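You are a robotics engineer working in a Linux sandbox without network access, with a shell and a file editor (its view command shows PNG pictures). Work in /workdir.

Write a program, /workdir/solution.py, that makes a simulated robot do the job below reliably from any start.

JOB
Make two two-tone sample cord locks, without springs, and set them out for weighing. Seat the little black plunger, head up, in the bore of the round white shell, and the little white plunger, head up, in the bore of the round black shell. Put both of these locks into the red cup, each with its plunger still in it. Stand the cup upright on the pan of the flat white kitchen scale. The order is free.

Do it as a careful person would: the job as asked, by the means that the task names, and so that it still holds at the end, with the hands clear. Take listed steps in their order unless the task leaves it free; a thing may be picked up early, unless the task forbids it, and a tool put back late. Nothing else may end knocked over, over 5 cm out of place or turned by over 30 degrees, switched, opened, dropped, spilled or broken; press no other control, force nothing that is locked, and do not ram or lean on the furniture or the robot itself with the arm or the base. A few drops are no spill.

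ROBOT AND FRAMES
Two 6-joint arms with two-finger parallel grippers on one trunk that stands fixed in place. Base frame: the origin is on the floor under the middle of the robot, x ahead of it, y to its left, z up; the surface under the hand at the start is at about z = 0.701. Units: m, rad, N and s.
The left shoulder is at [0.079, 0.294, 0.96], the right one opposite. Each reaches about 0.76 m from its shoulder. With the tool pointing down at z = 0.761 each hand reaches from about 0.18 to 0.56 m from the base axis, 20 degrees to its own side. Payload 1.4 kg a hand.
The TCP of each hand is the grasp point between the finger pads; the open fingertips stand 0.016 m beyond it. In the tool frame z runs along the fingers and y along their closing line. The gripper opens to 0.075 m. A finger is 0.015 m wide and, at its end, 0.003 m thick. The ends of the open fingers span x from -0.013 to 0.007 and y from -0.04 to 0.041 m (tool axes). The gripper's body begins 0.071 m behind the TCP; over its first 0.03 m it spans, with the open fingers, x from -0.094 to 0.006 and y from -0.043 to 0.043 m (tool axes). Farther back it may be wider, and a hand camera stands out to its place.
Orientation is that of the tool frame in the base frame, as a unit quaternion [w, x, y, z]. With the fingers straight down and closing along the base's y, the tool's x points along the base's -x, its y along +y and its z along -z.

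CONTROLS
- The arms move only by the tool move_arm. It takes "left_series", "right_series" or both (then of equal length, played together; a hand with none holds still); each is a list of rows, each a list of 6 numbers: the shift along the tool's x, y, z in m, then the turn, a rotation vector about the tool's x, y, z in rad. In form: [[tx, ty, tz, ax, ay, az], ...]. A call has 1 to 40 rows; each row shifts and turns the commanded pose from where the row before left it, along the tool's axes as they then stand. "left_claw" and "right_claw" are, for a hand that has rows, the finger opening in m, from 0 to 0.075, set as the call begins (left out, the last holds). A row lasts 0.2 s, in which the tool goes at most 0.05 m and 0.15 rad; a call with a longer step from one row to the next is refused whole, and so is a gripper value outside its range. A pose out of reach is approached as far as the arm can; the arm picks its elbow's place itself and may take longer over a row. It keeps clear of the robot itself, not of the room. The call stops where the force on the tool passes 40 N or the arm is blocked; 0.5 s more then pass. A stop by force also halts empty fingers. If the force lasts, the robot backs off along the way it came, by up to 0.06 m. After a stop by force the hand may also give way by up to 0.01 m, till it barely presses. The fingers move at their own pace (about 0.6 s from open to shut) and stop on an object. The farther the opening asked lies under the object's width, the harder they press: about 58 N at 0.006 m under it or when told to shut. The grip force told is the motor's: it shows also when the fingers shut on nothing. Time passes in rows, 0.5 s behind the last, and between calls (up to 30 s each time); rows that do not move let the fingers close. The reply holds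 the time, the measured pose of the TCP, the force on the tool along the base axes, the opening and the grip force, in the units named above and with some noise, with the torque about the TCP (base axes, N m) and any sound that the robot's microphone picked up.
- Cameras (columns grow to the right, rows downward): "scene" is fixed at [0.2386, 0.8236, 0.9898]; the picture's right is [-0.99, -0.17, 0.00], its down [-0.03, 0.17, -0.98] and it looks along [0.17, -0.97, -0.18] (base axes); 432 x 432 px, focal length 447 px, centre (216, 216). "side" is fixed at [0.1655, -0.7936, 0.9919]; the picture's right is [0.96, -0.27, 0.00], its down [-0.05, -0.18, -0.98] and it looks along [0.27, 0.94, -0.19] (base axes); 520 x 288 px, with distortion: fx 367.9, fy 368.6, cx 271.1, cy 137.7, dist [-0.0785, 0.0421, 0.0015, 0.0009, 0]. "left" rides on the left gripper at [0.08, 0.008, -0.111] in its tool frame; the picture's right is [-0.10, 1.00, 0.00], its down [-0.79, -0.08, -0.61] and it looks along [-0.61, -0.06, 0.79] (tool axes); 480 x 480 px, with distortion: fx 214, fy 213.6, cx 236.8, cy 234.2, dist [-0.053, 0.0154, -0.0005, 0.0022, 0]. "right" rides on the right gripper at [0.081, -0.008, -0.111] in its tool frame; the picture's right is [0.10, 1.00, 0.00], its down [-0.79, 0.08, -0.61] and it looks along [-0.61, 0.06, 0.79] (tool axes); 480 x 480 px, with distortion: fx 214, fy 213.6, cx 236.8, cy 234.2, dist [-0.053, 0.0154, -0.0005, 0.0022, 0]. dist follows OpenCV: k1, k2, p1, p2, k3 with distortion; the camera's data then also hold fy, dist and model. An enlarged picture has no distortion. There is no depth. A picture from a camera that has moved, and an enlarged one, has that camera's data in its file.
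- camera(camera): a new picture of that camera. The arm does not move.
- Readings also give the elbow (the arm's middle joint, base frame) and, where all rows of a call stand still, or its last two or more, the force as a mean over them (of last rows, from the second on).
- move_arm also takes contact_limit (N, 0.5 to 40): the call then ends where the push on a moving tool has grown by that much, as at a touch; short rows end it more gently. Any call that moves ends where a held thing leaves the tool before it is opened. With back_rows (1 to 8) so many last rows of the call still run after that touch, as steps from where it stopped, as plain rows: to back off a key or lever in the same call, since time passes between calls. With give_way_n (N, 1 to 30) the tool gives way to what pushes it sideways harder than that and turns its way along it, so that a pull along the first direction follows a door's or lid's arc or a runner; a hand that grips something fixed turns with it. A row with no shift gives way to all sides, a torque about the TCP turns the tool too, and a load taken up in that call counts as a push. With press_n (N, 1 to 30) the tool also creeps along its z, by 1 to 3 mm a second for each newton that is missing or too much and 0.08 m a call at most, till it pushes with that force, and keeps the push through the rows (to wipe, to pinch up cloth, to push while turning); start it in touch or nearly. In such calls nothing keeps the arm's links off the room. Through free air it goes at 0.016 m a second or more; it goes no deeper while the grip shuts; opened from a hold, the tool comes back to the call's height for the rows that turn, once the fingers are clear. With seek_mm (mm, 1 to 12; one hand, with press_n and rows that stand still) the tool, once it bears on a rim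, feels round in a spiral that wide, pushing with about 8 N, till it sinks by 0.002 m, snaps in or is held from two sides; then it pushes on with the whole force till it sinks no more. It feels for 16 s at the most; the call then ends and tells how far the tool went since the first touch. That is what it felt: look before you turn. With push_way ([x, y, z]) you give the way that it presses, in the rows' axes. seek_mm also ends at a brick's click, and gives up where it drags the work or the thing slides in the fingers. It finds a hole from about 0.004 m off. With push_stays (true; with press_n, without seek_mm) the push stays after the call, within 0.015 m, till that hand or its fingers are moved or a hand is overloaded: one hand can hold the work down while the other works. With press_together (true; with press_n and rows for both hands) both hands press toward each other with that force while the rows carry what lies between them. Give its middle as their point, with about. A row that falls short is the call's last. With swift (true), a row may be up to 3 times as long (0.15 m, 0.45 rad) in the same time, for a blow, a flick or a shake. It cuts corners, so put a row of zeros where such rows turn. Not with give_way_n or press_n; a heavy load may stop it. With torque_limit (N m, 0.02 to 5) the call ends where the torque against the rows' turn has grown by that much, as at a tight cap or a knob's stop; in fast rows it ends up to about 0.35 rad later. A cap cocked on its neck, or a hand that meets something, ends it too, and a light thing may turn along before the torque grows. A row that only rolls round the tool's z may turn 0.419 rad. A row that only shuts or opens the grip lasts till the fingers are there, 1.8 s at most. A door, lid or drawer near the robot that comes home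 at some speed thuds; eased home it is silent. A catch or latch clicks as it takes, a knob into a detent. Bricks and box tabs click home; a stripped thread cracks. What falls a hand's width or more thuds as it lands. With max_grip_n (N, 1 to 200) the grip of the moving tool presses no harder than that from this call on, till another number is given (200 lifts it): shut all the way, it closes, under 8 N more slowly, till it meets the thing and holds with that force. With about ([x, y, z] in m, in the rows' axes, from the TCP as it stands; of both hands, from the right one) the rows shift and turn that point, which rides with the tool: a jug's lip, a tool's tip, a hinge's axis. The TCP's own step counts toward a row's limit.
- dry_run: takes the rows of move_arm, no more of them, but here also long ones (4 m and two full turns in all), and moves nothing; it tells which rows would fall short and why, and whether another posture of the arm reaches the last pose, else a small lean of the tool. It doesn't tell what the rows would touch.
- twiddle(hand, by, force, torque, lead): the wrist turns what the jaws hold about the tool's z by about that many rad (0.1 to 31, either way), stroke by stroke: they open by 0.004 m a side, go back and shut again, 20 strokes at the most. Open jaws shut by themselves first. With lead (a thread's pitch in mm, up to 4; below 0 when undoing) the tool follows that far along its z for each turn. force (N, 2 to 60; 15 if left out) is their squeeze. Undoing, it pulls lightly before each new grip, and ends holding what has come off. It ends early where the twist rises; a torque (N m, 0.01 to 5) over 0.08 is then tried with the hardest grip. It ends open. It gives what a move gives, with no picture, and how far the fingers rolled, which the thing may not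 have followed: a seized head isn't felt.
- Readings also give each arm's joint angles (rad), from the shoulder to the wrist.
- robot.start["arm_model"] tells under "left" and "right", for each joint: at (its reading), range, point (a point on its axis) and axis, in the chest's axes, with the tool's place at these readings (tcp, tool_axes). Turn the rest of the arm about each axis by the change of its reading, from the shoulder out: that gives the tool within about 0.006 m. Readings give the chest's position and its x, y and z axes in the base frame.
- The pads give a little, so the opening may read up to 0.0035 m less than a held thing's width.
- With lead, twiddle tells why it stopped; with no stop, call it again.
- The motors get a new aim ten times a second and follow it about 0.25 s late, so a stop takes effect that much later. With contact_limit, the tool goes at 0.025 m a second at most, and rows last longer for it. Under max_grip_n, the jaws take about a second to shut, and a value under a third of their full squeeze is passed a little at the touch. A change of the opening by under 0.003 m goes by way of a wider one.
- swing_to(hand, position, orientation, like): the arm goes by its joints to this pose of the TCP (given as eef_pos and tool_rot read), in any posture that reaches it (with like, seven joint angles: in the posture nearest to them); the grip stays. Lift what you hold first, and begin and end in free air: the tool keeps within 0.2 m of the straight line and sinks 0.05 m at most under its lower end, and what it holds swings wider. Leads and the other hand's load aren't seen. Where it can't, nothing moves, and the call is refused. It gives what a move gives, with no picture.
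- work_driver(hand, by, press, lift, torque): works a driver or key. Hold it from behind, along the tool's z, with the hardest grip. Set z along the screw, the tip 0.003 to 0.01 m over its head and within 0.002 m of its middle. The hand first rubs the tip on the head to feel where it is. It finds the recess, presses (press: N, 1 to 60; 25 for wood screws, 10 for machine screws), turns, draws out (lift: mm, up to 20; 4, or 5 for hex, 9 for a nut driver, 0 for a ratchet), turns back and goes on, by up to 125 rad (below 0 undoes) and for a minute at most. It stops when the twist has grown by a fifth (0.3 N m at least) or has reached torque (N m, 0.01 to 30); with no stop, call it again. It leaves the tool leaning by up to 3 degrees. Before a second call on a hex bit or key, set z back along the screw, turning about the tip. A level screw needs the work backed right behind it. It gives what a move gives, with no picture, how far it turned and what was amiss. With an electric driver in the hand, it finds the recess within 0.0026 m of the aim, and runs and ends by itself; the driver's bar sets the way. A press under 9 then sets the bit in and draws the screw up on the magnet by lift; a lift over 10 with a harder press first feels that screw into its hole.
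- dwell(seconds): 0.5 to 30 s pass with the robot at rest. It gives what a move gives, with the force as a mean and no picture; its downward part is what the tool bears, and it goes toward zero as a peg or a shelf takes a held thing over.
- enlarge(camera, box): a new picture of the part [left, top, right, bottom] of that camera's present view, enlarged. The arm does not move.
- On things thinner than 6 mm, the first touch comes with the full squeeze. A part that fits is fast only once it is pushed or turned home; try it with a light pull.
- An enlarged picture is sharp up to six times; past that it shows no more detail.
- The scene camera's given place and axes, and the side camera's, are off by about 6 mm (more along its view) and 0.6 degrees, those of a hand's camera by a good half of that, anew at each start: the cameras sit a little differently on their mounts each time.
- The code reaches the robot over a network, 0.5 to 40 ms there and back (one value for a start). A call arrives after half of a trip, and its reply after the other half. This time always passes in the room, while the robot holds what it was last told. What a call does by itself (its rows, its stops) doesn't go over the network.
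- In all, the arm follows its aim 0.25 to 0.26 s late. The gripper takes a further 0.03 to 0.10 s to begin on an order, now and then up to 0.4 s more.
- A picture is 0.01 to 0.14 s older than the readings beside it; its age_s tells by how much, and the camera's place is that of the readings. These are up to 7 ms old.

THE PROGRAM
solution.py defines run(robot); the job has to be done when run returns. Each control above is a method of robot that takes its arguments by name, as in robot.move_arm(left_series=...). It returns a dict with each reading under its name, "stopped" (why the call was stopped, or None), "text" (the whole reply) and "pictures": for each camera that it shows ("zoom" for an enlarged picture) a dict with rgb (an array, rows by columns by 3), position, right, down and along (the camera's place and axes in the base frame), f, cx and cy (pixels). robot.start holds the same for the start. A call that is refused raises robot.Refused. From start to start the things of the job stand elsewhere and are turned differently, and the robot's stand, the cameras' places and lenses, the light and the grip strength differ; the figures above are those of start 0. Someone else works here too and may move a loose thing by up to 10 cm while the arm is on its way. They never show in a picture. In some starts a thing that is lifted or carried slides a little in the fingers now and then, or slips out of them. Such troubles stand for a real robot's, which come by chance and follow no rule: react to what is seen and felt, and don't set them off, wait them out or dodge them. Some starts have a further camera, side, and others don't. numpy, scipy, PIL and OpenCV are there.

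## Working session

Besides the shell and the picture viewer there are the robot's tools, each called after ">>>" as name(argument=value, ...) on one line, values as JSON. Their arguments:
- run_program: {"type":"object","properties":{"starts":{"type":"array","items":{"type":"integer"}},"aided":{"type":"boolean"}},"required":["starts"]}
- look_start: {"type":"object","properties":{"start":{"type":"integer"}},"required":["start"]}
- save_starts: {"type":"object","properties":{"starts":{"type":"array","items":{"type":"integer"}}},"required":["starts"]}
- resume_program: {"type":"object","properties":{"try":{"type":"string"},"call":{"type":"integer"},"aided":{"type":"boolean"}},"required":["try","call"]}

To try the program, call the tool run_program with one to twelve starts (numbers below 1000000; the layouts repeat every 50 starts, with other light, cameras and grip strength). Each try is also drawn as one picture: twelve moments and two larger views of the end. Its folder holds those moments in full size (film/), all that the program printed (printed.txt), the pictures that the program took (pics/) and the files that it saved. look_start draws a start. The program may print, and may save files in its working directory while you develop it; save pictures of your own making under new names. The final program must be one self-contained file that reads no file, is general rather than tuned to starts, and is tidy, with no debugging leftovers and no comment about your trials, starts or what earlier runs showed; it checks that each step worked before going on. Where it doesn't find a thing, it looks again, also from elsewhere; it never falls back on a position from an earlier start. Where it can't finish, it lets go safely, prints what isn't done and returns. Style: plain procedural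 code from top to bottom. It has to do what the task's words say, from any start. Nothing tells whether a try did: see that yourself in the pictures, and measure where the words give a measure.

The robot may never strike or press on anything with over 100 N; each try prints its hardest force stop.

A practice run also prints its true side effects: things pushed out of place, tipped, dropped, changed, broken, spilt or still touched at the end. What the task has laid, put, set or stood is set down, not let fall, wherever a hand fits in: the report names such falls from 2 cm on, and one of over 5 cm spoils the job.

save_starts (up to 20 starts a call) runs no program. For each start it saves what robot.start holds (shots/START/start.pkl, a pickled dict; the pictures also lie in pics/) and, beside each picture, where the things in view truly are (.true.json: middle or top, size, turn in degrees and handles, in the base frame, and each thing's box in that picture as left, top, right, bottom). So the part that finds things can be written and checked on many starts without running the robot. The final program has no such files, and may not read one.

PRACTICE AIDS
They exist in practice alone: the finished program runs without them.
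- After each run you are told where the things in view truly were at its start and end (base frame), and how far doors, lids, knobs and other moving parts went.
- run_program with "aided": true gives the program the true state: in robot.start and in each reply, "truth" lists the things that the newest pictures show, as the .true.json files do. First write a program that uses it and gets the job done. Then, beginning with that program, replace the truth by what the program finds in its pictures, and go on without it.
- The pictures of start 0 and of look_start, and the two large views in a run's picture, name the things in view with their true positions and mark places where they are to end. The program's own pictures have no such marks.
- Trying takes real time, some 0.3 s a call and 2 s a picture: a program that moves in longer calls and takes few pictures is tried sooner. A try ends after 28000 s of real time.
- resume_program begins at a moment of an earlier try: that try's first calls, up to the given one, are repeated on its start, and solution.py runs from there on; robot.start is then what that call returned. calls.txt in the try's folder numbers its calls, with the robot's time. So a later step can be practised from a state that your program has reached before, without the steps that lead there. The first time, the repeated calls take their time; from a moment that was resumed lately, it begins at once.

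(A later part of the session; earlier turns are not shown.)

```bash
cd /workdir; cat dev/src/50_scene.py dev/src/55_measure.py
```

```text
# ---------------------------------------------------------------- finding things in wide pictures

CELL = 0.002
CORNER = np.array([0.1, -0.5])
GRID = CORNER + CELL * np.stack(np.mgrid[:400, :500], axis=-1)


def top_view(picture, height):
    """A wide picture's colours (as logarithms) on a level plane, and which cells it shows."""
    local = in_camera(picture, np.dstack([GRID, np.full(GRID.shape[:2], TABLE + height)]))
    local[..., 2] = np.maximum(local[..., 2], 1e-3)
    across, down = np.moveaxis(pixels(picture, local).astype(np.float32), -1, 0)
    rgb = cv2.GaussianBlur(picture["rgb"].astype(np.float32), (0, 0), 0.5)
    colour = cv2.remap(rgb, across, down, cv2.INTER_LINEAR, borderMode=cv2.BORDER_REPLICATE)
    seen = cv2.remap(picture["open"].astype(np.uint8), across, down, cv2.INTER_NEAREST) > 0
    return cv2.GaussianBlur(np.log(colour + 4), (0, 0), 0.6), seen


def shades(colour):
    """Brightness, warmth and redness."""
    red, green, blue = np.moveaxis(colour, -1, 0)
    return (red + green + blue) / 3, (red + green) / 2 - blue, red - green


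def disc(radius):
    size = 2 * int(round(radius / CELL)) + 1
    return cv2.getStructuringElement(cv2.MORPH_ELLIPSE, (size, size))


def mean_within(values, radius):
    return cv2.filter2D(values.astype(np.float32), -1, disc(radius) / np.float32(disc(radius).sum()))


def greyish(colour, seen):
    """The cells that are light and grey, as the mat is."""
    light, warmth, redness = shades(colour)
    grey = seen & (np.abs(warmth) < 0.35) & (np.abs(redness) < 0.25)
    return grey & (light > np.percentile(light[grey], 90) - 0.8) if grey.any() else grey


def bare_mat(picture):
    """The cells that show smooth, light grey ground."""
    colour, seen = top_view(picture, 0.0)
    return greyish(colour, seen) & (np.hypot(*np.gradient(cv2.GaussianBlur(shades(colour)[0], (0, 0), 0.8))) < 0.035)


def small_blobs(picture, tone, height=0.008):
    """Small black or white things on grey ground, as (clearness, place), the clearest first."""
    colour, seen = top_view(picture, height)
    light, warmth, redness = shades(colour)
    neutral = ndimage.binary_erosion(seen & (np.abs(warmth) < 0.45) & (np.abs(redness) < 0.3))
    grey = ndimage.binary_erosion(greyish(colour, seen))
    if tone == "black":
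        level, usable = -cv2.GaussianBlur(light, (0, 0), 0.8) / 0.55, neutral
    else:
        usable = neutral & (cv2.morphologyEx(grey.astype(np.uint8), cv2.MORPH_CLOSE, disc(0.01)) > 0)
        weight = usable * np.exp(light)
        level = cv2.GaussianBlur(warmth * weight, (0, 0), 1.2) / (cv2.GaussianBlur(weight, (0, 0), 1.2) + 1e-6) / 0.02
    peaks = usable & (level == cv2.dilate(np.where(usable, level, -np.inf).astype(np.float32), disc(0.004)))
    angles = np.linspace(0, 2 * np.pi, 24, endpoint=False)
    around = np.round(11 * np.column_stack([np.cos(angles), np.sin(angles)])).astype(int)
    blobs = []
    for cell in np.argwhere(peaks[12:-12, 12:-12]) + 12:
        spots = tuple((cell + around).T)
        if grey[spots].sum() < 9:
            continue
        ground = np.percentile(level[spots][grey[spots]], 85)
        rise = level[tuple(cell)] - ground
        near = np.s_[cell[0] - 10:cell[0] + 11, cell[1] - 10:cell[1] + 11]
        if rise > 1:
            labels, _ = ndimage.label((level[near] > ground + 0.5 * rise) & usable[near])
            blob = labels == labels[10, 10]
            if 5 < blob.sum() < 170:
                blobs.append((min(rise, 3) * (grey[spots].sum() / seen[spots].sum()) ** 2, np.r_[GRID[near][blob].mean(axis=0), TABLE + height]))
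    blobs.sort(key=lambda blob: -blob[0])
    return [blob for index, blob in enumerate(blobs) if all(np.linalg.norm(blob[1] - other[1]) > 0.012 for other in blobs[:index])]


def best_cell(score):
    cell = np.unravel_index(score.argmax(), score.shape)
    return float(score[cell]), GRID[cell]


def spot_bowl(picture):
    """How clearly the steel bowl's rim shows, and its middle."""
    colour, seen = top_view(picture, BOWL_HEIGHT)
    _, warmth, redness = shades(colour)
    likely = (mean_within(seen & (redness < -0.4), 0.09) < 0.01) & (mean_within(seen & (warmth > 0.4), 0.07) > 0.05)
    offsets = CELL * np.stack(np.mgrid[-60:61, -60:61], axis=-1)
    distance = np.linalg.norm(offsets, axis=2) + 1e-9
    field, found = edge_field(*np.gradient(colour, axis=(0, 1)), seen, 0.04, 1.0), []
    for radius in BOWL * np.arange(0.88, 1.1, 0.025):
        rim = np.exp(-0.5 * ((distance - radius) / CELL) ** 2)
        kernels = [np.float32(part * rim / rim.sum()) for part in doubled(offsets / distance[..., None])]
        score = sum(cv2.filter2D(part, -1, kernel, borderType=cv2.BORDER_CONSTANT) for part, kernel in zip(field, kernels))
        found.append(best_cell(score * likely) + (radius,))
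    return max(found, key=lambda match: match[0])


def spot_box(picture):
    """Places on which the blue box stands."""
    inside = True
    for height in (0.0, BOX_HEIGHT):
        colour, seen = top_view(picture, height)
        inside = inside & seen & (shades(colour)[2] < -0.5)
    return GRID[::5, ::5][cv2.morphologyEx(inside.astype(np.uint8), cv2.MORPH_OPEN, disc(0.002))[::5, ::5] > 0]


def spot_cups(picture):
    """The middles of red things of the cup's size that stand on the mat, the likeliest first."""
    colour, seen = top_view(picture, CUP_HEIGHT)
    _, warmth, redness = shades(colour)
    red = ndimage.binary_fill_holes(seen & (redness > 0.45) & (redness > 0.9 * warmth))
    grey = greyish(colour, seen)
    labels, count = ndimage.label(red)
    depth = ndimage.distance_transform_edt(red) * CELL
    cups = []
    for label in range(1, count + 1):
        blob = labels == label
        radius, middle = best_cell(depth * blob)
        if 0.5 * CUP < radius < 1.3 * CUP and blob.sum() * CELL ** 2 < 9 * CUP ** 2:
            around = ndimage.binary_dilation(blob, iterations=10) & ~blob & seen
            cups.append((grey[around].mean() - abs(radius / CUP - 1), np.r_[middle, TABLE + CUP_HEIGHT]))
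    return sorted((cup for cup in cups if cup[0] > 0), key=lambda cup: -cup[0])


def rectangle(length, width, count):
    """Points and normals along the straight sides of a rectangle round the origin."""
    points, normals = [], []
    for normal in np.array([[1, 0], [0, 1], [-1, 0], [0, -1]]):
        side = normal[::-1] * np.linspace(-0.42, 0.42, count)[:, None] + normal / 2
        points.append(side * [length, width])
        normals.append(np.tile(normal, (count, 1)))
    return np.vstack(points), np.vstack(normals)


def spot_scale(picture):
    """How clearly the scale shows, its middle, and the heading from its display to its pan.

    Each black spot is tried as the tare button, with the scale's edges and its display round it."""
    colour, seen = top_view(picture, SCALE_HEIGHT)
    field = edge_field(*np.gradient(colour, axis=(0, 1)), seen, 0.04, 1.5)
    body, display = rectangle(SCALE_LENGTH, SCALE_WIDTH, 24), rectangle(0.024, 0.06, 10)
    points = np.vstack([body[0], display[0] + [BUTTON[0], 0]]) - BUTTON
    normals = np.vstack([body[1], display[1]])
    best = (0.0, None, 0.0)
    for _, button in small_blobs(picture, "black", SCALE_HEIGHT)[:12]:
        for yaw in np.arange(-np.pi, np.pi, 0.035):
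            flat = turn([0, 0, yaw])[:2, :2]
            sizes = np.array([[along, across] for along in (0.9, 0.95, 1.0, 1.05, 1.1) for across in (0.92, 1.0, 1.08)])
            cells = np.moveaxis((button[:2] + (points * sizes[:, None]) @ flat.T - CORNER) / CELL, -1, 0)
            score = sum(ndimage.map_coordinates(part, cells, order=0) * weights
                        for part, weights in zip(field, doubled(normals @ flat.T))).mean(axis=1).max()
            if score > best[0]:
                best = (score, button - np.r_[flat @ BUTTON, 0], yaw)
    return best


# ---------------------------------------------------------------- measuring things from near by

def samples(picture, at):
    """Brightness at those of these pixels that are in sight."""
    at = at[in_sight(picture, at)]
    return ndimage.map_coordinates(edge_channels(picture)[..., 0], at.T[::-1], order=1) if len(at) else np.zeros(1)


def tone_at(picture, inside, middle):
    """Whether the thing that has these points is black or white, against the ground round its middle."""
    around = ring(middle, unit(middle), 0.017, np.arange(0, 6.28, 0.1), UP)[0]
    ground = np.percentile(samples(picture, pixels(picture, around)), 70)
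    return "black" if np.median(samples(picture, pixels(picture, inside))) < 0.45 * ground else "white"


def measure_shell(picture, guess, up, reach):
    """A shell near a guess: its middle, its axis, its tone, and how far out the head of a plunger in it stands."""
    axis = up @ picture["axes"]
    middle, share = find_outline(picture, lambda place: shell_outline(place, axis), in_camera(picture, guess), reach)
    if share < 0.55:
        trace("no shell %.2f" % share, picture, shell_outline(middle, axis))
        return None
    tone = tone_at(picture, ring(middle, unit(middle), 0.8 * BALL, np.linspace(-2, 2, 40), -axis)[0], middle)
    top = ring(middle + SEATED * axis, axis, 0.003, np.linspace(-1.5, 1.5, 20), middle)[0]
    filled = in_sight(picture, pixels(picture, top)).all() and tone != tone_at(picture, top, middle)
    part = {"kind": "shell", "tone": tone, "place": in_room(picture, middle), "up": up, "head": None, "share": share}
    if filled:
        head = lambda v: [ring(middle + v[0] * leaned(axis, v[1:]), axis, HEAD, np.linspace(1.2, 2 * np.pi - 1.2, 60), -middle)]
        fits = [fit_outline(picture, head, [height, 0, 0], [0.003, 0.06, 0.06], (8, 5, 3, 2)) for height in SEATED + np.arange(0, 0.011, 0.0015)]
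        values, part["share"] = max(fits, key=lambda fit: fit[1] + 12 * fit[0][0])
        part["head"] = values[0]
        trace("lock %.1f" % (1000 * values[0]), picture, shell_outline(middle, axis) + head(values))
    else:
        outline = lambda v: shell_outline(v[:3], leaned(axis, v[3:]), True)
        values, part["share"] = fit_outline(picture, outline, np.r_[middle, 0, 0], [0.01] * 3 + [0.07] * 2)
        part.update(place=in_room(picture, values[:3]), up=picture["axes"] @ leaned(axis, values[3:]))
        trace("%s %.2f" % (tone, part["share"]), picture, outline(values))
    return part


def measure_plunger(picture, guess, up, reach):
    """A plunger near a guess: its middle, its axis and its tone."""
    axis = up @ picture["axes"]
    middle, _ = find_outline(picture, lambda place: plunger_outline(place, axis), in_camera(picture, guess), reach)
    outline = lambda v: plunger_outline(v[:3], leaned(axis, v[3:]))
    values, share = fit_outline(picture, outline, np.r_[middle, 0, 0], [0.01] * 3 + [0.07] * 2)
    tone = tone_at(picture, ring(values[:3], unit(middle), 0.003, np.arange(0, 6.28, 0.2), axis)[0], middle)
    trace("%s %.2f" % (tone, share), picture, outline(values))
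    if share < 0.55:
        return None
    return {"kind": "plunger", "tone": tone, "place": in_room(picture, values[:3]), "up": picture["axes"] @ leaned(axis, values[3:]), "share": share}


def colourless(picture, middle):
    """Whether the thing at this place is black, grey or white."""
    at = pixels(picture, ring(middle, unit(middle), 0.003, np.arange(0, 6.28, 0.2), UP)[0])
    across, down = np.clip(np.round(at).astype(int), 0, 479).T
    _, warmth, redness = np.median(shades(np.log(picture["rgb"][down, across] + 8.0)), axis=1)
    return abs(warmth) < 0.27 and abs(redness) < 0.2


def look_at(job, arm, place):
    eye, axes = camera_pose(arm)
    return hide_held(arm, close_up(job, arm, (place - eye) @ axes))


def examine(job, arm, place):
    """Takes a close look at a blob, and tells which part it is."""
    picture = look_at(job, arm, place)
    part = measure_shell(picture, place, UP, 0.007) or measure_plunger(picture, place, UP, 0.005)
    if part and colourless(picture, in_camera(picture, part["place"])):
        return part | {"range": np.linalg.norm(part["place"] - picture["eye"])}
    return None


def look_again(job, arm, part, reach=0.006):
    """Measures a part anew where it was just seen."""
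    measure = measure_shell if part["kind"] == "shell" else measure_plunger
    found = measure(look_at(job, arm, part["place"]), part["place"], part["up"], reach)
    if found is None or found["tone"] != part["tone"]:
        return False
    part.update(found)
    return True


def measure_held(job, arm):
    """Measures anew where a held part sits between the fingers and, of a plunger, how it leans."""
    held = arm["held"]
    picture = close_up(job, arm, tool_to_camera(arm, held["middle"]))
    shape = plunger_outline if held["name"][0] == "plunger" else shell_outline
    axis = lambda lean: turn([0, lean, 0]) @ held["axis"]
    outline = lambda v: shape(tool_to_camera(arm, v[:3]), axis(v[3]) @ arm["eye_axes"])
    guess, fits = tool_to_camera(arm, held["middle"]), []
    for shift in [np.zeros(2)] + best_shifts(picture, outline(np.r_[held["middle"], 0.0]), 40, 3):
        start = arm["eye"] + arm["eye_axes"] @ ray(picture, pixels(picture, guess) + shift) * guess[2]
        fits.append(fit_outline(picture, outline, np.r_[start, 0.0], [0.001, 0.001, 0.001, 0.07], (5, 4, 3, 2, 2)))
    values, share = max(fits, key=lambda fit: fit[1] - 20 * np.linalg.norm(fit[0][:3] - held["middle"]))
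    trace("held %.2f" % share, picture, outline(values))
    log(job, "  held", held["middle"] * 1000, values * [1000, 1000, 1000, 57], share)
    if share > 0.55:
        held.update(middle=values[:3], axis=axis(values[3]))
    return share > 0.55


def measure_cup(job, arm, guess):
    """The middle of the cup's rim and its axis, or None."""
    eye, axes = camera_pose(arm)
    middle, axis = (guess - eye) @ axes, UP @ axes
    size = int(np.clip(3.2 * CUP * arm["lens"]["f"] * np.linalg.norm(middle) / middle[2] ** 2, 80, 400))
    picture = hide_held(arm, close_up(job, arm, middle, size))
    rim = lambda place, axis: [ring(place, axis, CUP, np.linspace(0, 2 * np.pi, 200, endpoint=False), -place)]
    middle, _ = find_outline(picture, lambda place: rim(place, axis), middle, 0.012, (1.0, 0.96, 1.04, 0.92, 1.08))
    outline = lambda v: rim(v[:3], leaned(axis, v[3:]))
    values, share = fit_outline(picture, outline, np.r_[middle, 0, 0], [0.01] * 3 + [0.05] * 2, (14, 10, 6, 4, 3, 2))
    trace("cup %.2f" % share, picture, outline(values))
    return {"place": in_room(picture, values[:3]), "up": axes @ leaned(axis, values[3:]), "share": share} if share > 0.35 else None
```

```bash
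cd /workdir; cat dev/src/60_plan.py dev/src/65_search.py
```

```text
# ---------------------------------------------------------------- choosing stances and ways

# The hand as balls (x, y, z, radius) in the tool's frame; a finger's y counts from its pad.
FINGER_BALLS = np.array([[0.0, 0.002, 0.01, 0.007], [-0.008, 0.003, -0.008, 0.014], [-0.005, 0.01, -0.03, 0.013],
                         [-0.035, 0.008, -0.033, 0.015], [-0.004, 0.018, -0.048, 0.013], [-0.04, 0.018, -0.05, 0.013],
                         [-0.08, 0.018, -0.052, 0.013]])
BODY_BALLS = np.array([[-0.008, 0.03, -0.08, 0.015], [-0.045, 0.03, -0.08, 0.015], [-0.08, 0.03, -0.08, 0.015],
                       [-0.03, 0.0, -0.135, 0.048], [0.05, 0.0, -0.13, 0.012], [0.094, 0.004, -0.127, 0.016]])
HOVER = 0.04
BEAM_FRONT, BEAM_TOP = 0.158, 0.868  # the robot's own cross beam


def hand_balls(opening):
    half = np.vstack([FINGER_BALLS + [0, opening / 2, 0, 0], BODY_BALLS])
    return np.vstack([half, half * [1, -1, 1, 1]])


def held_balls(held):
    if held is None:
        return np.zeros((0, 4))
    if held["name"] != "cup":
        return np.array([[*held["middle"], BALL]])
    rings = [ring(held["middle"] - depth * held["axis"], held["axis"], radius, np.arange(0, 6.2, 0.52), held["middle"])[0]
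             for depth, radius in ((0.008, CUP - 0.008), (0.032, CUP - 0.011), (CUP_HEIGHT - 0.008, CUP - 0.014))]
    return np.column_stack([np.vstack(rings), np.full(36, 0.008)])


def obstacles(job, *skip):
    """What stands on the table, as upright cylinders (x, y, radius, height), but for the named things."""
    things = [job["bowls"], job["box"]]
    things += [[[*part["place"][:2], 0.011, 0.02]] for name, part in job["parts"].items() if name not in skip]
    if job["cup"] is not None and "cup" not in skip:
        things.append([[*job["cup"]["place"][:2], CUP + 0.002, CUP_HEIGHT]])
    if job["scale"] is not None and "scale" not in skip:
        for along in np.linspace(-0.07, 0.07, 4):
            things += [[[*(job["scale"]["middle"] + turn([0, 0, job["scale"]["yaw"]]) @ [along, across, 0])[:2], 0.045, SCALE_HEIGHT + 0.002]]
                       for across in (-0.045, 0.0, 0.045)]
    return np.vstack(things)


def clearance(place, axes, balls, things):
    """How far the hand is from the things and the table, and how far from the robot's beam."""
    middles, radii = place + balls[:, :3] @ axes.T, balls[:, 3]
    aside = np.linalg.norm(middles[:, None, :2] - things[:, :2], axis=2) - things[:, 2]
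    above = middles[:, 2:] - TABLE - things[:, 3]
    gaps = np.hypot(np.maximum(aside, 0), np.maximum(above, 0)) + np.minimum(np.maximum(aside, above), 0) - radii[:, None]
    table = (middles[:, 2] - TABLE - radii)[balls[:, 2] < -0.04].min()
    beam = np.hypot(np.maximum(middles[:, 0] - BEAM_FRONT, 0), np.maximum(middles[:, 2] - BEAM_TOP, 0)) - radii
    return min(gaps.min(initial=1.0), table), beam.min()


def bearing(arm, place):
    away = place - arm["points"][0]
    return np.arctan2(away[1], away[0])


def hovering(target, rise=HOVER):
    """The stance over a target from which the camera sees the target past the fingers."""
    return shifted(target, rise * UP + 0.01 * heading(target[3]))


def stance_cost(arm, target, balls, things, rise=HOVER):
    """How awkward a stance is: near other things, near the arm's limits, or turned far from the arm's plane."""
    place, axes = stance_pose(target)
    room, beam = clearance(place, axes, balls, things)
    if room < 0.004 or beam < 0.003:
        return np.inf
    q = inverse(arm, place, axes, margin=0.08)
    if q is None or inverse(arm, *stance_pose(hovering(target, rise)), q) is None:
        return np.inf
    crowded = 4 * max(0, 1 - room / 0.03) ** 2 + 3 * max(0, 1 - beam / 0.02) ** 2
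    return crowded + 5 * max(0, 1.6 - q[2]) ** 2 + 3 * max(0, q[2] - 2.4) ** 2 + 0.4 * wrap(target[3] - bearing(arm, place)) ** 2


def cheapest(choices):
    return min(choices, key=lambda choice: choice[0])


def yaws_at(arm, point):
    return bearing(arm, point) + np.arange(-1.8, 1.81, 0.15)


def best_of(arm, targets, things, rise=HOVER):
    """The least awkward of some stances, as (cost, stance)."""
    balls = hand_balls(0.03)
    return cheapest((stance_cost(arm, target, balls, things, rise), target) for target in targets)


def best_stance(arm, point, tilt, things):
    return best_of(arm, [np.r_[point, yaw, tilt, 0.0] for yaw in yaws_at(arm, point)], things)


def free_spot(job, arms, radius, near, *skip):
    """A place on the bare mat, away from other things, that these arms reach with ease."""
    things, places = obstacles(job, *skip), GRID[::5, ::5].reshape(-1, 2)
    bare = (ndimage.distance_transform_edt(job["bare"]) * CELL)[::5, ::5].ravel() - radius
    gaps = (np.linalg.norm(places[:, None] - things[:, :2], axis=2) - things[:, 2] - 0.6 * things[:, 3]).min(axis=1) - radius
    cost = 4 * np.maximum(0, 1 - bare / 0.025) ** 2 + 4 * np.maximum(0, 1 - gaps / 0.05) ** 2
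    cost += (np.maximum(0, 0.34 - places[:, 0]) / 0.05) ** 2 + np.linalg.norm(places - near[:2], axis=1)
    for arm in arms:
        cost += ((np.linalg.norm(places - arm["points"][0][:2], axis=1) - 0.35) / 0.1) ** 2
    return np.r_[places[cost.argmin()], TABLE]


def travel(job, arm, target, *skip, **options):
    """Takes the hand to a stance by the lowest way that is clear; an empty hand goes high."""
    here, things = stance(arm), obstacles(job, *skip)
    balls = np.vstack([hand_balls(max(arm["opening"], options.get("claw", 0.0))), held_balls(arm["held"])])
    needed = np.min([(0.022, 0.02), clearance(*stance_pose(here), balls, things), clearance(*stance_pose(target), balls, things)], axis=0) - 0.003
    lowest = 0.0 if arm["held"] or np.linalg.norm((target - here)[:3]) < 0.08 else 0.1
    for height in np.arange(lowest, 0.21, 0.02):
        ends = [np.r_[end[:2], max(end[2], TABLE + height), end[3:]] for end in (here, target)]
        middle = (ends[0] + ends[1]) / 2
        for via in ([], [np.r_[max(middle[0], 0.35), middle[1:]]]):
            path = glide(arm, [ends[0], *via, ends[1], target])
            if path is not None and all(np.all(clearance(*forward(arm, q)[:2], balls, things) >= needed) for q in path):
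                return follow(job, arm, path, **options)
    log(job, "NO WAY", here, target)
    return False


def swing(job, arm, target, **options):
    """Lifts the empty hand and takes it by its joints to a stance high over the table."""
    here = stance(arm)
    for out in (0.0, 0.04, 0.08):
        lift = glide(arm, [np.r_[here[:2] - out * heading(bearing(arm, here[:3]))[:2], max(here[2], TABLE + 0.17), here[3:]]])
        if lift is not None:
            break
    path = lift or [arm["q"]]
    return follow(job, arm, path + sweep(arm, path[-1], inverse(arm, *stance_pose(target))), **options)


def park(job, arm):
    side = np.sign(arm["points"][0][1])
    if not arm["parked"]:
        arm["parked"] = swing(job, arm, np.array([0.3, 0.4 * side, 0.95, 0.3 * side, 0.0, 0.0]))


def take_turn(job, arm):
    """Gets the other arm out of the way."""
    for other in job["arms"]:
        if other is not arm:
            park(job, other)


# ---------------------------------------------------------------- searching

# Stances from which a hand looks over the table: x, y toward its own side, z, yaw toward its own side, tilt.
OUTLOOKS = [(0.33, 0.14, 0.91, 0.0, 0.0), (0.46, 0.15, 0.91, 0.0, 0.5)]
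FURTHER_OUTLOOKS = [(0.4, 0.0, 0.86, -0.5, 0.1), (0.33, 0.22, 0.85, -1.2, 0.1), (0.5, 0.05, 0.88, -0.4, 0.45), (0.42, 0.3, 0.88, 0.2, 0.1)]


def on_other_thing(job, place):
    things = obstacles(job, *job["parts"])
    return np.any(np.linalg.norm(things[:, :2] - place[:2], axis=1) < things[:, 2] - 0.012)


def note_large_things(job, picture):
    """Notes the bowl, the box, the scale and the bare mat, as far as a wide picture shows them."""
    job["bare"] |= bare_mat(picture)
    job["box"] = np.vstack([job["box"]] + [[*place, 0.012, BOX_HEIGHT] for place in spot_box(picture)])
    score, middle, _ = spot_bowl(picture)
    if score > 0.4:
        job["bowls"] = np.vstack([job["bowls"], [*middle, BOWL + 0.003, BOWL_HEIGHT]])
    score, middle, yaw = spot_scale(picture)
    log(job, "bowl", job["bowls"][-1:, :2], "scale", score, middle, yaw)
    if score > (0.25 if job["scale"] is None else job["scale"]["score"]):
        job["scale"] = {"score": score, "middle": middle, "yaw": yaw}


def note_cup(job, arm, picture):
    for _, guess in spot_cups(picture)[:2]:
        cup = measure_cup(job, arm, guess)
        log(job, "cup", guess * 1000, cup and (cup["place"] * 1000, cup["up"] * 57, round(cup["share"], 2)))
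        if cup and abs(cup["place"][2] - guess[2]) < 0.04:
            job["cup"] = cup
            return True
    return False


def note_parts(job, arm, picture, wanted, near=None):
    """Looks for the wanted parts among the blobs of a wide picture, and returns those that it finds."""
    blobs = [(clearness, place) for tone in {tone for _, tone in wanted} for clearness, place in small_blobs(picture, tone)
             if clearness > 0.5 and not on_other_thing(job, place) and np.linalg.norm(place - picture["eye"]) < 0.5]
    if near is not None:
        blobs = [(clearness + 3 * (np.linalg.norm(place - near) < 0.04), place) for clearness, place in blobs if np.linalg.norm(place - near) < 0.16]
    found, tried = {}, []
    for _, place in sorted(blobs, key=lambda blob: -blob[0]):
        if len(tried) >= 3 + len(wanted) or all(name in found for name in wanted):
            break
        if any(np.linalg.norm(place - other) < 0.008 for other in tried):
            continue
        tried.append(place)
        part = examine(job, arm, place)
        log(job, "  blob", (place * 1000).round(), part and (part["kind"], part["tone"], (part["place"] * 1000).round(), round(float(part["share"]), 2), part.get("head")))
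        if part and (part["kind"], part["tone"]) in wanted:
            found.setdefault((part["kind"], part["tone"]), part)
    job["parts"].update(found)
    return found


def look_over(job, arm, outlook):
    side = np.sign(arm["points"][0][1])
    x, y, z, yaw, tilt = outlook
    take_turn(job, arm)
    swing(job, arm, np.array([x, y * side, z, yaw * side, tilt, 0.0]), claw=0.075)
    return wide_view(job, arm)


def survey(job):
    """Looks over the whole table with both hands."""
    for arm in job["arms"][::-1]:
        for outlook in OUTLOOKS:
            picture = look_over(job, arm, outlook)
            note_large_things(job, picture)
            note_cup(job, arm, picture)
            wanted = [name for name in PARTS if name not in job["parts"]]
            if wanted:
                note_parts(job, arm, picture, wanted)


def search(job, name):
    """Looks for a part, the cup or the scale from one outlook after the other."""
    job["parts"].pop(name, None)
    for outlooks in (OUTLOOKS, FURTHER_OUTLOOKS):
        for arm in sorted(job["arms"], key=lambda arm: arm["parked"]):
            for outlook in outlooks:
                picture = look_over(job, arm, outlook)
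                if name == "scale":
                    note_large_things(job, picture)
                    if job["scale"] is not None:
                        return True
                elif note_cup(job, arm, picture) if name == "cup" else note_parts(job, arm, picture, [name]):
                    return True
    return False
```

```bash
cd /workdir; cat dev/src/70_parts.py dev/src/75_cup.py dev/exp_0.py dev/exp_a.py
```

```text
# ---------------------------------------------------------------- handling the small parts

STANDS = {"plunger": PEG_HEIGHT / 2, "shell": BALL_BELOW}  # a part's middle over the ground
GRIP_AT = {"plunger": 0.002, "shell": -0.002}  # the fingertips over its middle
WIDTH = {"plunger": 2 * PEG, "shell": 2 * BALL}
OPENING, GRIP = 0.03, 15
TILTS = (-0.3, -0.1, 0.1, 0.3, 0.5, 0.7)


def grip_point(kind, place):
    return np.r_[place[:2], TABLE + STANDS[kind] + GRIP_AT[kind]]


def part_stance(job, arm, name, tilt):
    held = [arm["held"]["name"]] if arm["held"] else []
    return best_stance(arm, grip_point(name[0], job["parts"][name]["place"]), tilt, obstacles(job, name, *held))


def easiest(job, cost_of, tilts=TILTS):
    """The arm and the tilt for which something costs least, as (cost, arm, tilt)."""
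    return cheapest((cost_of(arm, tilt) + 0.2 * arm["parked"], arm, tilt) for arm in job["arms"] for tilt in tilts)


def held_place(arm):
    place, axes = pose(arm)
    return place + axes @ arm["held"]["middle"]


def carrying(arm, target, goal, up=UP):
    """The stance, turned like a target as nearly as may be, in which the held thing stands upright with its middle at a goal."""
    axes = tool_axes(*target[3:])
    axes = turn(np.cross(axes @ arm["held"]["axis"], up)) @ axes
    return stance_of(goal - axes @ arm["held"]["middle"], axes)


def still_held(job, arm):
    """Whether the hand still holds its part; if not, the part is taken to lie under it."""
    name = arm["held"]["name"]
    job["parts"][name]["place"] = np.r_[held_place(arm)[:2], TABLE + STANDS[name[0]]]
    if arm["opening"] < 0.6 * WIDTH[name[0]]:
        log(job, "LOST", name, arm["opening"])
        truth(job, arm)
        arm["held"] = None
    return arm["held"] is not None


def lift(job, arm, height, **options):
    return go(job, arm, shifted(stance(arm), height * UP), stride=0.015, **options)


def come_over(job, arm, name, tilt):
    """Brings the hand over a part and finds the part from there. Returns the stance for working at it, or None."""
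    take_turn(job, arm)
    skip, claw = ([arm["held"]["name"]], {}) if arm["held"] else ([], {"claw": OPENING})
    rise = HOVER
    for _ in range(4):
        before = job["parts"][name]["place"]
        cost, target = part_stance(job, arm, name, tilt)
        log(job, "over", arm["hand"], name, cost, target)
        if cost == np.inf or not travel(job, arm, hovering(target, rise), *skip, **claw):
            return None
        if not arm["held"] and not arm["measured"]:
            measure_hand(job, arm)
        if note_parts(job, arm, wide_view(job, arm), [name], before):
            shift = (job["parts"][name]["place"] - before) * [1, 1, 0]
            if np.linalg.norm(shift) < 0.02:
                return shifted(target, shift)
            rise = HOVER
        elif rise == HOVER:
            rise = 2 * HOVER
        else:
            del job["parts"][name]
            break
    return None


def steer(job, arm, part, target, height, slack):
    """Steers the open fingertips by sight to a height over a part's middle."""
    for step in range(9):
        goal = part["place"] + height * part["up"]
        miss = (goal - stance(arm)[:3]) @ tool_axes(target[3])
        log(job, "  miss", miss * 1000, part["up"] * 57, part["share"])
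        if np.all(np.abs(miss) < np.array(slack) * (1 + 0.12 * step)):
            return True
        far = np.linalg.norm(miss) > 0.02
        if not (go(job, arm, np.r_[goal + 0.008 * far * UP, target[3:]], stride=0.015) and look_again(job, arm, part)):
            break
    return False


def grip(job, arm, width):
    """Shuts the fingers on something of this width; on anything else they open again."""
    opening = shut_fingers(job, arm, GRIP)
    log(job, "  grip", opening * 1000)
    if -0.0035 < opening - width < 0.001:
        return True
    open_fingers(job, arm, OPENING)
    return False


def pick_up(job, arm, name, tilt):
    target = come_over(job, arm, name, tilt)
    if target is None or not arm["measured"]:
        return False
    part = job["parts"][name]
    if not (steer(job, arm, part, target, GRIP_AT[name[0]], (0.0016, 0.002, 0.0011)) and grip(job, arm, WIDTH[name[0]])):
        lift(job, arm, HOVER)
        return False
    place, axes = pose(arm)
    arm["held"] = {"name": name, "middle": (part["place"] - place) @ axes * [1, 0, 1], "axis": part["up"] @ axes}
    if name[0] == "plunger":
        arm["held"]["axis"] = unit(arm["held"]["axis"] * [1, 0, 1])
    lift(job, arm, 0.025)
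    truth(job, arm, "lifted")
    return still_held(job, arm) and measure_held(job, arm)


def touch_down(job, arm):
    """Lowers the held thing until it bears on the ground."""
    for _ in range(3):
        before = stance(arm)[2]
        press_down(job, arm, UP, 2, 6)
        log(job, "  sank", 1000 * (before - stance(arm)[2]), held_place(arm) * 1000, job["reply"][arm["hand"] + "_contact_force"], job["reply"]["text"].split("\n")[-2:])
        truth(job, arm, "down")
        if before - stance(arm)[2] < 0.006:
            break


def set_down(job, arm, spot):
    """Stands the held part on the mat."""
    name = arm["held"]["name"]
    tilt = np.arctan2(-arm["held"]["axis"][0], -arm["held"]["axis"][2])
    _, target = best_stance(arm, grip_point(name[0], spot), tilt, obstacles(job, name))
    target = carrying(arm, target, spot + STANDS[name[0]] * UP)
    log(job, "set down", name, target)
    travel(job, arm, shifted(target, 0.02 * UP), name)
    if still_held(job, arm):
        lift(job, arm, -0.012)
        touch_down(job, arm)
        still_held(job, arm)
    open_fingers(job, arm, OPENING)
    lift(job, arm, HOVER)
    truth(job, arm, "set")


def shift_part(job, name):
    """Stands a part where both arms reach it with ease."""
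    spot = free_spot(job, job["arms"], BALL, job["parts"][name]["place"], name)
    there = lambda arm, tilt: best_stance(arm, grip_point(name[0], spot), tilt, obstacles(job, name))[0]
    cost, arm, tilt = easiest(job, lambda arm, tilt: part_stance(job, arm, name, tilt)[0] + there(arm, tilt))
    log(job, "SHIFT", name, spot, cost, arm["hand"], tilt)
    if pick_up(job, arm, name, tilt):
        set_down(job, arm, spot)


def follow_shell(job, arm, shell, reach, sizes=(1.0,)):
    """Measures the place of a shell that the held plunger partly hides."""
    picture = look_at(job, arm, shell["place"])
    axis = shell["up"] @ picture["axes"]
    middle, share = find_outline(picture, lambda place: shell_outline(place, axis, True), in_camera(picture, shell["place"]), reach, sizes)
    trace("follow %.2f" % share, picture, shell_outline(middle, axis, True))
    if share > 0.5:
        shell["place"] = in_room(picture, middle)
    return share > 0.5


def enter_bore(job, arm, shell, target):
    """Brings the held plunger over a shell's bore and feels it in."""
    over = lambda gap: shell["place"] + (BALL_ABOVE + gap + PEG_HEIGHT / 2) * shell["up"]
    at = lambda gap: carrying(arm, target, over(gap), shell["up"])
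    go(job, arm, at(0.012), stride=0.015)
    if not (still_held(job, arm) and measure_held(job, arm) and look_again(job, arm, shell)):
        return False
    for step in range(6):
        go(job, arm, *[at(0.011)] * (step > 0), at(0.001), stride=0.005)
        if not (still_held(job, arm) and follow_shell(job, arm, shell, 0.005)):
            return False
        miss = (over(0.001) - held_place(arm)) @ tool_axes(target[3])
        log(job, "  bore miss", miss * 1000, shell["up"] * 57)
        if np.linalg.norm(miss[:2]) < 0.0013 + 0.0002 * step:
            break
    truth(job, arm, "over")
    press_down(job, arm, shell["up"], 3, 3, seek_mm=3)
    depth = (over(0.0) - held_place(arm)) @ shell["up"]
    log(job, "  sought", 1000 * (held_place(arm) - over(0.0)) @ tool_axes(target[3]))
    truth(job, arm, "sought")
    if not (still_held(job, arm) and 0.003 < depth < 0.0145):
        return False
    shell["place"] = held_place(arm) - (BALL_ABOVE - depth + PEG_HEIGHT / 2) * shell["up"]
    expected = shell["place"]
    seen = follow_shell(job, arm, shell, 0.004, (1.0, 0.98, 1.02))
    log(job, "  seen", seen, 1000 * (shell["place"] - expected) @ tool_axes(target[3]))
    return seen


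def seat_plunger(job, tone):
    """Puts the plunger of the other tone into the shell of this one."""
    shell, plunger = ("shell", tone), ("plunger", OTHER[tone])
    costs = lambda arm, tilt: [part_stance(job, arm, name, tilt)[0] for name in (shell, plunger)]
    cost, arm, tilt = easiest(job, lambda arm, tilt: np.dot(costs(arm, tilt), [1.0, 0.5]) + 2 * (tilt - 0.2) ** 2)
    log(job, "SEAT", tone, cost, arm["hand"], tilt)
    if cost > 3:
        middle = free_spot(job, job["arms"], BALL, job["parts"][shell]["place"], shell)
        return shift_part(job, max((shell, plunger), key=lambda name: np.linalg.norm((job["parts"][name]["place"] - middle)[:2])))
    if not pick_up(job, arm, plunger, tilt):
        return
    for _ in range(3):
        target = come_over(job, arm, shell, tilt)
        if target is None or not still_held(job, arm):
            return
        if enter_bore(job, arm, job["parts"][shell], target):
            open_fingers(job, arm, OPENING)
            lift(job, arm, 0.02)
            look_again(job, arm, job["parts"][shell])
            log(job, "  head", job["parts"][shell]["head"])
            truth(job, arm, "seated")
            return
        lift(job, arm, 0.025)
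        if not (arm["held"] and still_held(job, arm)):
            return


def push_home(job, name):
    """Takes a plunger that stands proud by its head and pushes it down in its shell."""
    _, arm, tilt = easiest(job, lambda arm, tilt: part_stance(job, arm, name, tilt)[0] + 6 * tilt ** 2)
    log(job, "PUSH", name, arm["hand"], tilt)
    target = come_over(job, arm, name, tilt)
    if target is None or job["parts"][name]["head"] is None:
        return
    lock = job["parts"][name]
    if steer(job, arm, lock, target, lock["head"] - 0.002, (0.002, 0.0015, 0.0008)) and grip(job, arm, 2 * HEAD):
        log(job, "  before", 1000 * (stance(arm)[:3] - lock["place"]) @ tool_axes(target[3]))
        press_down(job, arm, lock["up"], 7, 6)
        log(job, "  pushed", 1000 * (stance(arm)[:3] - lock["place"]) @ tool_axes(target[3]), job["reply"]["text"].split("\n")[-2:])
        truth(job, arm, "pushed")
        open_fingers(job, arm, OPENING)
    lift(job, arm, 0.02)
    look_again(job, arm, lock)
    log(job, "  head", lock["head"])
    truth(job, arm, "home")


# ---------------------------------------------------------------- filling and moving the cup

CUP_FLOOR = 0.002
CUP_SPOTS = ((0.012, 0.55), (-0.012, 0.25))  # how far beyond the cup's middle each lock goes, and the tilt that fits there
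PINCH_DEPTH, PINCH_ROLL = 0.017, 0.16


def filling_stance(job, arm, name):
    """The stance in which a lock stands in the cup, across from the lock that is already there."""
    ahead, tilt = CUP_SPOTS[len(job["filled"])]
    floor = np.r_[job["cup"]["place"][:2], TABLE + CUP_FLOOR + BALL_BELOW + GRIP_AT["shell"]]
    yaws = [yaw for yaw in yaws_at(arm, floor) if all(np.linalg.norm(ahead * heading(yaw) - other) > 0.0225 for other in job["filled"].values())]
    targets = [np.r_[floor + ahead * heading(yaw), yaw, tilt, 0.0] for yaw in yaws]
    return best_of(arm, targets, obstacles(job, "cup", name), CUP_HEIGHT + 0.012) if targets else (np.inf, None)


def find_cup(job, arm):
    """Finds the cup from near by, and tells how far it is from where it was thought to be."""
    before = job["cup"]["place"]
    cup = measure_cup(job, arm, before)
    if cup is not None and cup["share"] > 0.6:
        job["cup"] = cup
    elif not note_cup(job, arm, wide_view(job, arm)):
        job["cup"] = None
        return np.inf
    log(job, "  cup", job["cup"]["place"] * 1000, job["cup"]["up"] * 57, job["cup"]["share"])
    return np.linalg.norm((job["cup"]["place"] - before)[:2])


def put_in_cup(job, tone):
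    name = ("shell", tone)
    ahead, tilt = CUP_SPOTS[len(job["filled"])]
    cost, arm, tilt = easiest(job, lambda arm, tilt: part_stance(job, arm, name, tilt)[0] + filling_stance(job, arm, name)[0], [tilt])
    log(job, "FILL", tone, cost, arm["hand"], tilt)
    if cost == np.inf:
        return
    if not pick_up(job, arm, name, tilt):
        return
    for _ in range(3):
        _, target = filling_stance(job, arm, name)
        if target is None or not travel(job, arm, shifted(target, (CUP_HEIGHT + 0.012) * UP), name) or not still_held(job, arm):
            return
        moved = find_cup(job, arm)
        if moved == np.inf:
            return
        if moved < 0.02:
            break
    spot = ahead * heading(target[3])
    at = lambda depth: carrying(arm, target, job["cup"]["place"] + spot - depth * job["cup"]["up"], job["cup"]["up"])
    go(job, arm, at(-0.015), at(0.015), stride=0.015)
    truth(job, arm, "in")
    if not still_held(job, arm) or find_cup(job, arm) > 0.01:
        return
    go(job, arm, at(0.025), at(CUP_HEIGHT - CUP_FLOOR - BALL_BELOW - 0.008), stride=0.01)
    truth(job, arm, "low")
    touch_down(job, arm)
    log(job, "  depth", 1000 * (job["cup"]["place"] - held_place(arm)) @ tool_axes(target[3]))
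    open_fingers(job, arm, WIDTH["shell"] + 0.005)
    truth(job, arm, "opened")
    lift(job, arm, CUP_HEIGHT + 0.02)
    truth(job, arm, "out")
    job["filled"][tone] = spot
    del job["parts"][name]


def peering_stance(job, arm, point):
    """A stance from which the hand's camera looks steeply down on a point."""
    choices = []
    for slant in (0.0, 0.1, 0.2, 0.3):
        for spin in np.arange(-1.8, 1.81, 0.3):
            axes = tool_axes(bearing(arm, point), slant) @ turn([0, 0, spin])
            target = stance_of(point - axes @ (arm["eye"] + [0, 0, 0.23]), axes)
            choices.append((stance_cost(arm, target, hand_balls(OPENING), obstacles(job), 0.0) + 20 * slant ** 2, target))
    return cheapest(choices)


def look_into_cup(job):
    floor = job["cup"]["place"] - (CUP_HEIGHT - CUP_FLOOR - BALL_BELOW) * UP
    cost, arm, _ = easiest(job, lambda arm, _: peering_stance(job, arm, floor)[0], [None])
    take_turn(job, arm)
    target = peering_stance(job, arm, floor)[1]
    log(job, "PEER", cost, arm["hand"], target)
    travel(job, arm, target)
    find_cup(job, arm)
    floor = job["cup"]["place"] - (CUP_HEIGHT - CUP_FLOOR - BALL_BELOW) * job["cup"]["up"]
    picture = look_at(job, arm, floor)
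    trace("peer", picture, shell_outline(in_camera(picture, floor), UP))
    truth(job, arm, "peer")


def pinch_stance(place, yaw, tilt, side):
    """The stance in which the fingers hold the side wall of a cup whose rim's middle is at a place."""
    wall = side * (CUP - PINCH_DEPTH * np.tan(PINCH_ROLL) - 0.001) * heading(yaw + np.pi / 2)
    return np.r_[place + wall + 0.008 * np.sin(tilt) * heading(yaw) - PINCH_DEPTH * UP, yaw, tilt, -side * PINCH_ROLL]


def plan_cup_move(job, spot):
    """The arm and the two stances for taking the cup to a spot, as (cost, arm, first, second)."""
    things = [obstacles(job, "cup"), obstacles(job, "cup", "scale")]
    rims = [np.r_[job["cup"]["place"][:2], TABLE + CUP_HEIGHT + job["cup_raised"]], spot + CUP_HEIGHT * UP]
    choices = []
    for arm in job["arms"]:
        for tilt in (0.3, 0.5, 0.65, 0.8, 0.9):
            for side in (-1, 1):
                ends = [best_of(arm, [pinch_stance(rim, yaw, tilt, side) for yaw in yaws_at(arm, rim)[4:-4]], near, 0.03) for rim, near in zip(rims, things)]
                choices.append((ends[0][0] + ends[1][0] + 0.3 * tilt, arm, ends[0][1], ends[1][1]))
    return cheapest(choices)


def move_cup(job, spot):
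    cost, arm, first, second = plan_cup_move(job, spot)
    log(job, "MOVE CUP", cost, arm["hand"], first, second)
    if cost == np.inf:
        return
    take_turn(job, arm)
    travel(job, arm, shifted(first, (PINCH_DEPTH + 0.03) * UP), claw=OPENING)
    if find_cup(job, arm) > 0.025:
        return
    pinch = lambda: pinch_stance(job["cup"]["place"], *first[3:5], -np.sign(first[5]))
    go(job, arm, shifted(pinch(), (PINCH_DEPTH + 0.01) * UP), pinch(), stride=0.015)
    if find_cup(job, arm) > 0.01:
        return lift(job, arm, HOVER)
    log(job, "  miss", 1000 * (pinch() - stance(arm))[:3] @ tool_axes(first[3]))
    go(job, arm, pinch())
    place, axes = pose(arm)
    opening = shut_fingers(job, arm, GRIP)
    log(job, "  pinched", opening * 1000)
    truth(job, arm, "pinched")
    arm["held"] = {"name": "cup", "middle": (job["cup"]["place"] - place) @ axes, "axis": job["cup"]["up"] @ axes}
    lift(job, arm, 0.03)
    truth(job, arm, "cup lifted")
    job["cup"]["place"] = held_place(arm)
    if find_cup(job, arm) < 0.01:
        place, axes = pose(arm)
        arm["held"].update(middle=(job["cup"]["place"] - place) @ axes, axis=job["cup"]["up"] @ axes)
    target = carrying(arm, second, spot + CUP_HEIGHT * UP)
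    travel(job, arm, shifted(target, 0.02 * UP), "cup")
    truth(job, arm, "cup over")
    touch_down(job, arm)
    job["cup"]["place"] = held_place(arm)
    open_fingers(job, arm, OPENING)
    go(job, arm, shifted(stance(arm), 0.035 * UP - 0.015 * heading(second[3])), stride=0.015)
    truth(job, arm, "cup set")
    job["cup_raised"] = spot[2] - TABLE


def start_job(robot):
    job = {"robot": robot, "reply": robot.start, "arms": [make_arm(robot.start, hand) for hand in HANDS], "parts": {},
           "cup": None, "scale": None, "bowls": np.zeros((0, 4)), "box": np.zeros((0, 4)), "bare": np.zeros(GRID.shape[:2], bool)}
    for arm in job["arms"]:
        mount_camera(arm, robot.start["pictures"][arm["hand"]])
    return job
def rel(job,arm):
    T=job['robot'].camera(camera=arm['hand'])['truth'];P=held_place(arm)
    f=lambda n:min((t for t in T if t['name']==n),key=lambda t:np.linalg.norm(t['centre']-P),default=dict(centre=[0,0,0],tilt=-1))
    a,b=f('cord lock plunger'),f('cord lock shell');d=1000*(np.array(a['centre'])-b['centre'])
    return 'd %.0f dz %.0f t %d %d'%(np.hypot(*d[:2]),d[2],a['tilt'],b['tilt'])
def run(robot):
    job=start_job(robot);job['filled']={};job['cup_raised']=0.0
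    try:
        survey(job)
        for tone in OTHER:
            for _ in range(8):
                for arm in job['arms']:
                    if arm['held']: set_down(job, arm, free_spot(job, [arm], BALL, held_place(arm), arm['held']['name']))
                shell,plunger=("shell",tone),("plunger",OTHER[tone])
                if tone in job['filled']: break
                if shell not in job['parts']: log(job,'SEARCH',shell);search(job,shell)
                if shell not in job['parts']: break
                head=job['parts'][shell]['head']
                if head is None:
                    if plunger not in job['parts']: log(job,'SEARCH',plunger);search(job,plunger)
                    if plunger not in job['parts']: break
                    seat_plunger(job,tone)
                    continue
                job['parts'].pop(plunger,None)
                if head>0.0105: push_home(job,shell)
                else: put_in_cup(job,tone)
        look_into_cup(job)
        sc=job['scale'];move_cup(job,np.r_[(sc['middle']+0.018*heading(sc['yaw']))[:2],TABLE+SCALE_HEIGHT])
        for arm in job['arms']: park(job,arm)
        pickle.dump({k:v for k,v in job.items() if k!='robot'},open('job.pkl','wb'))
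    finally: dump()
```

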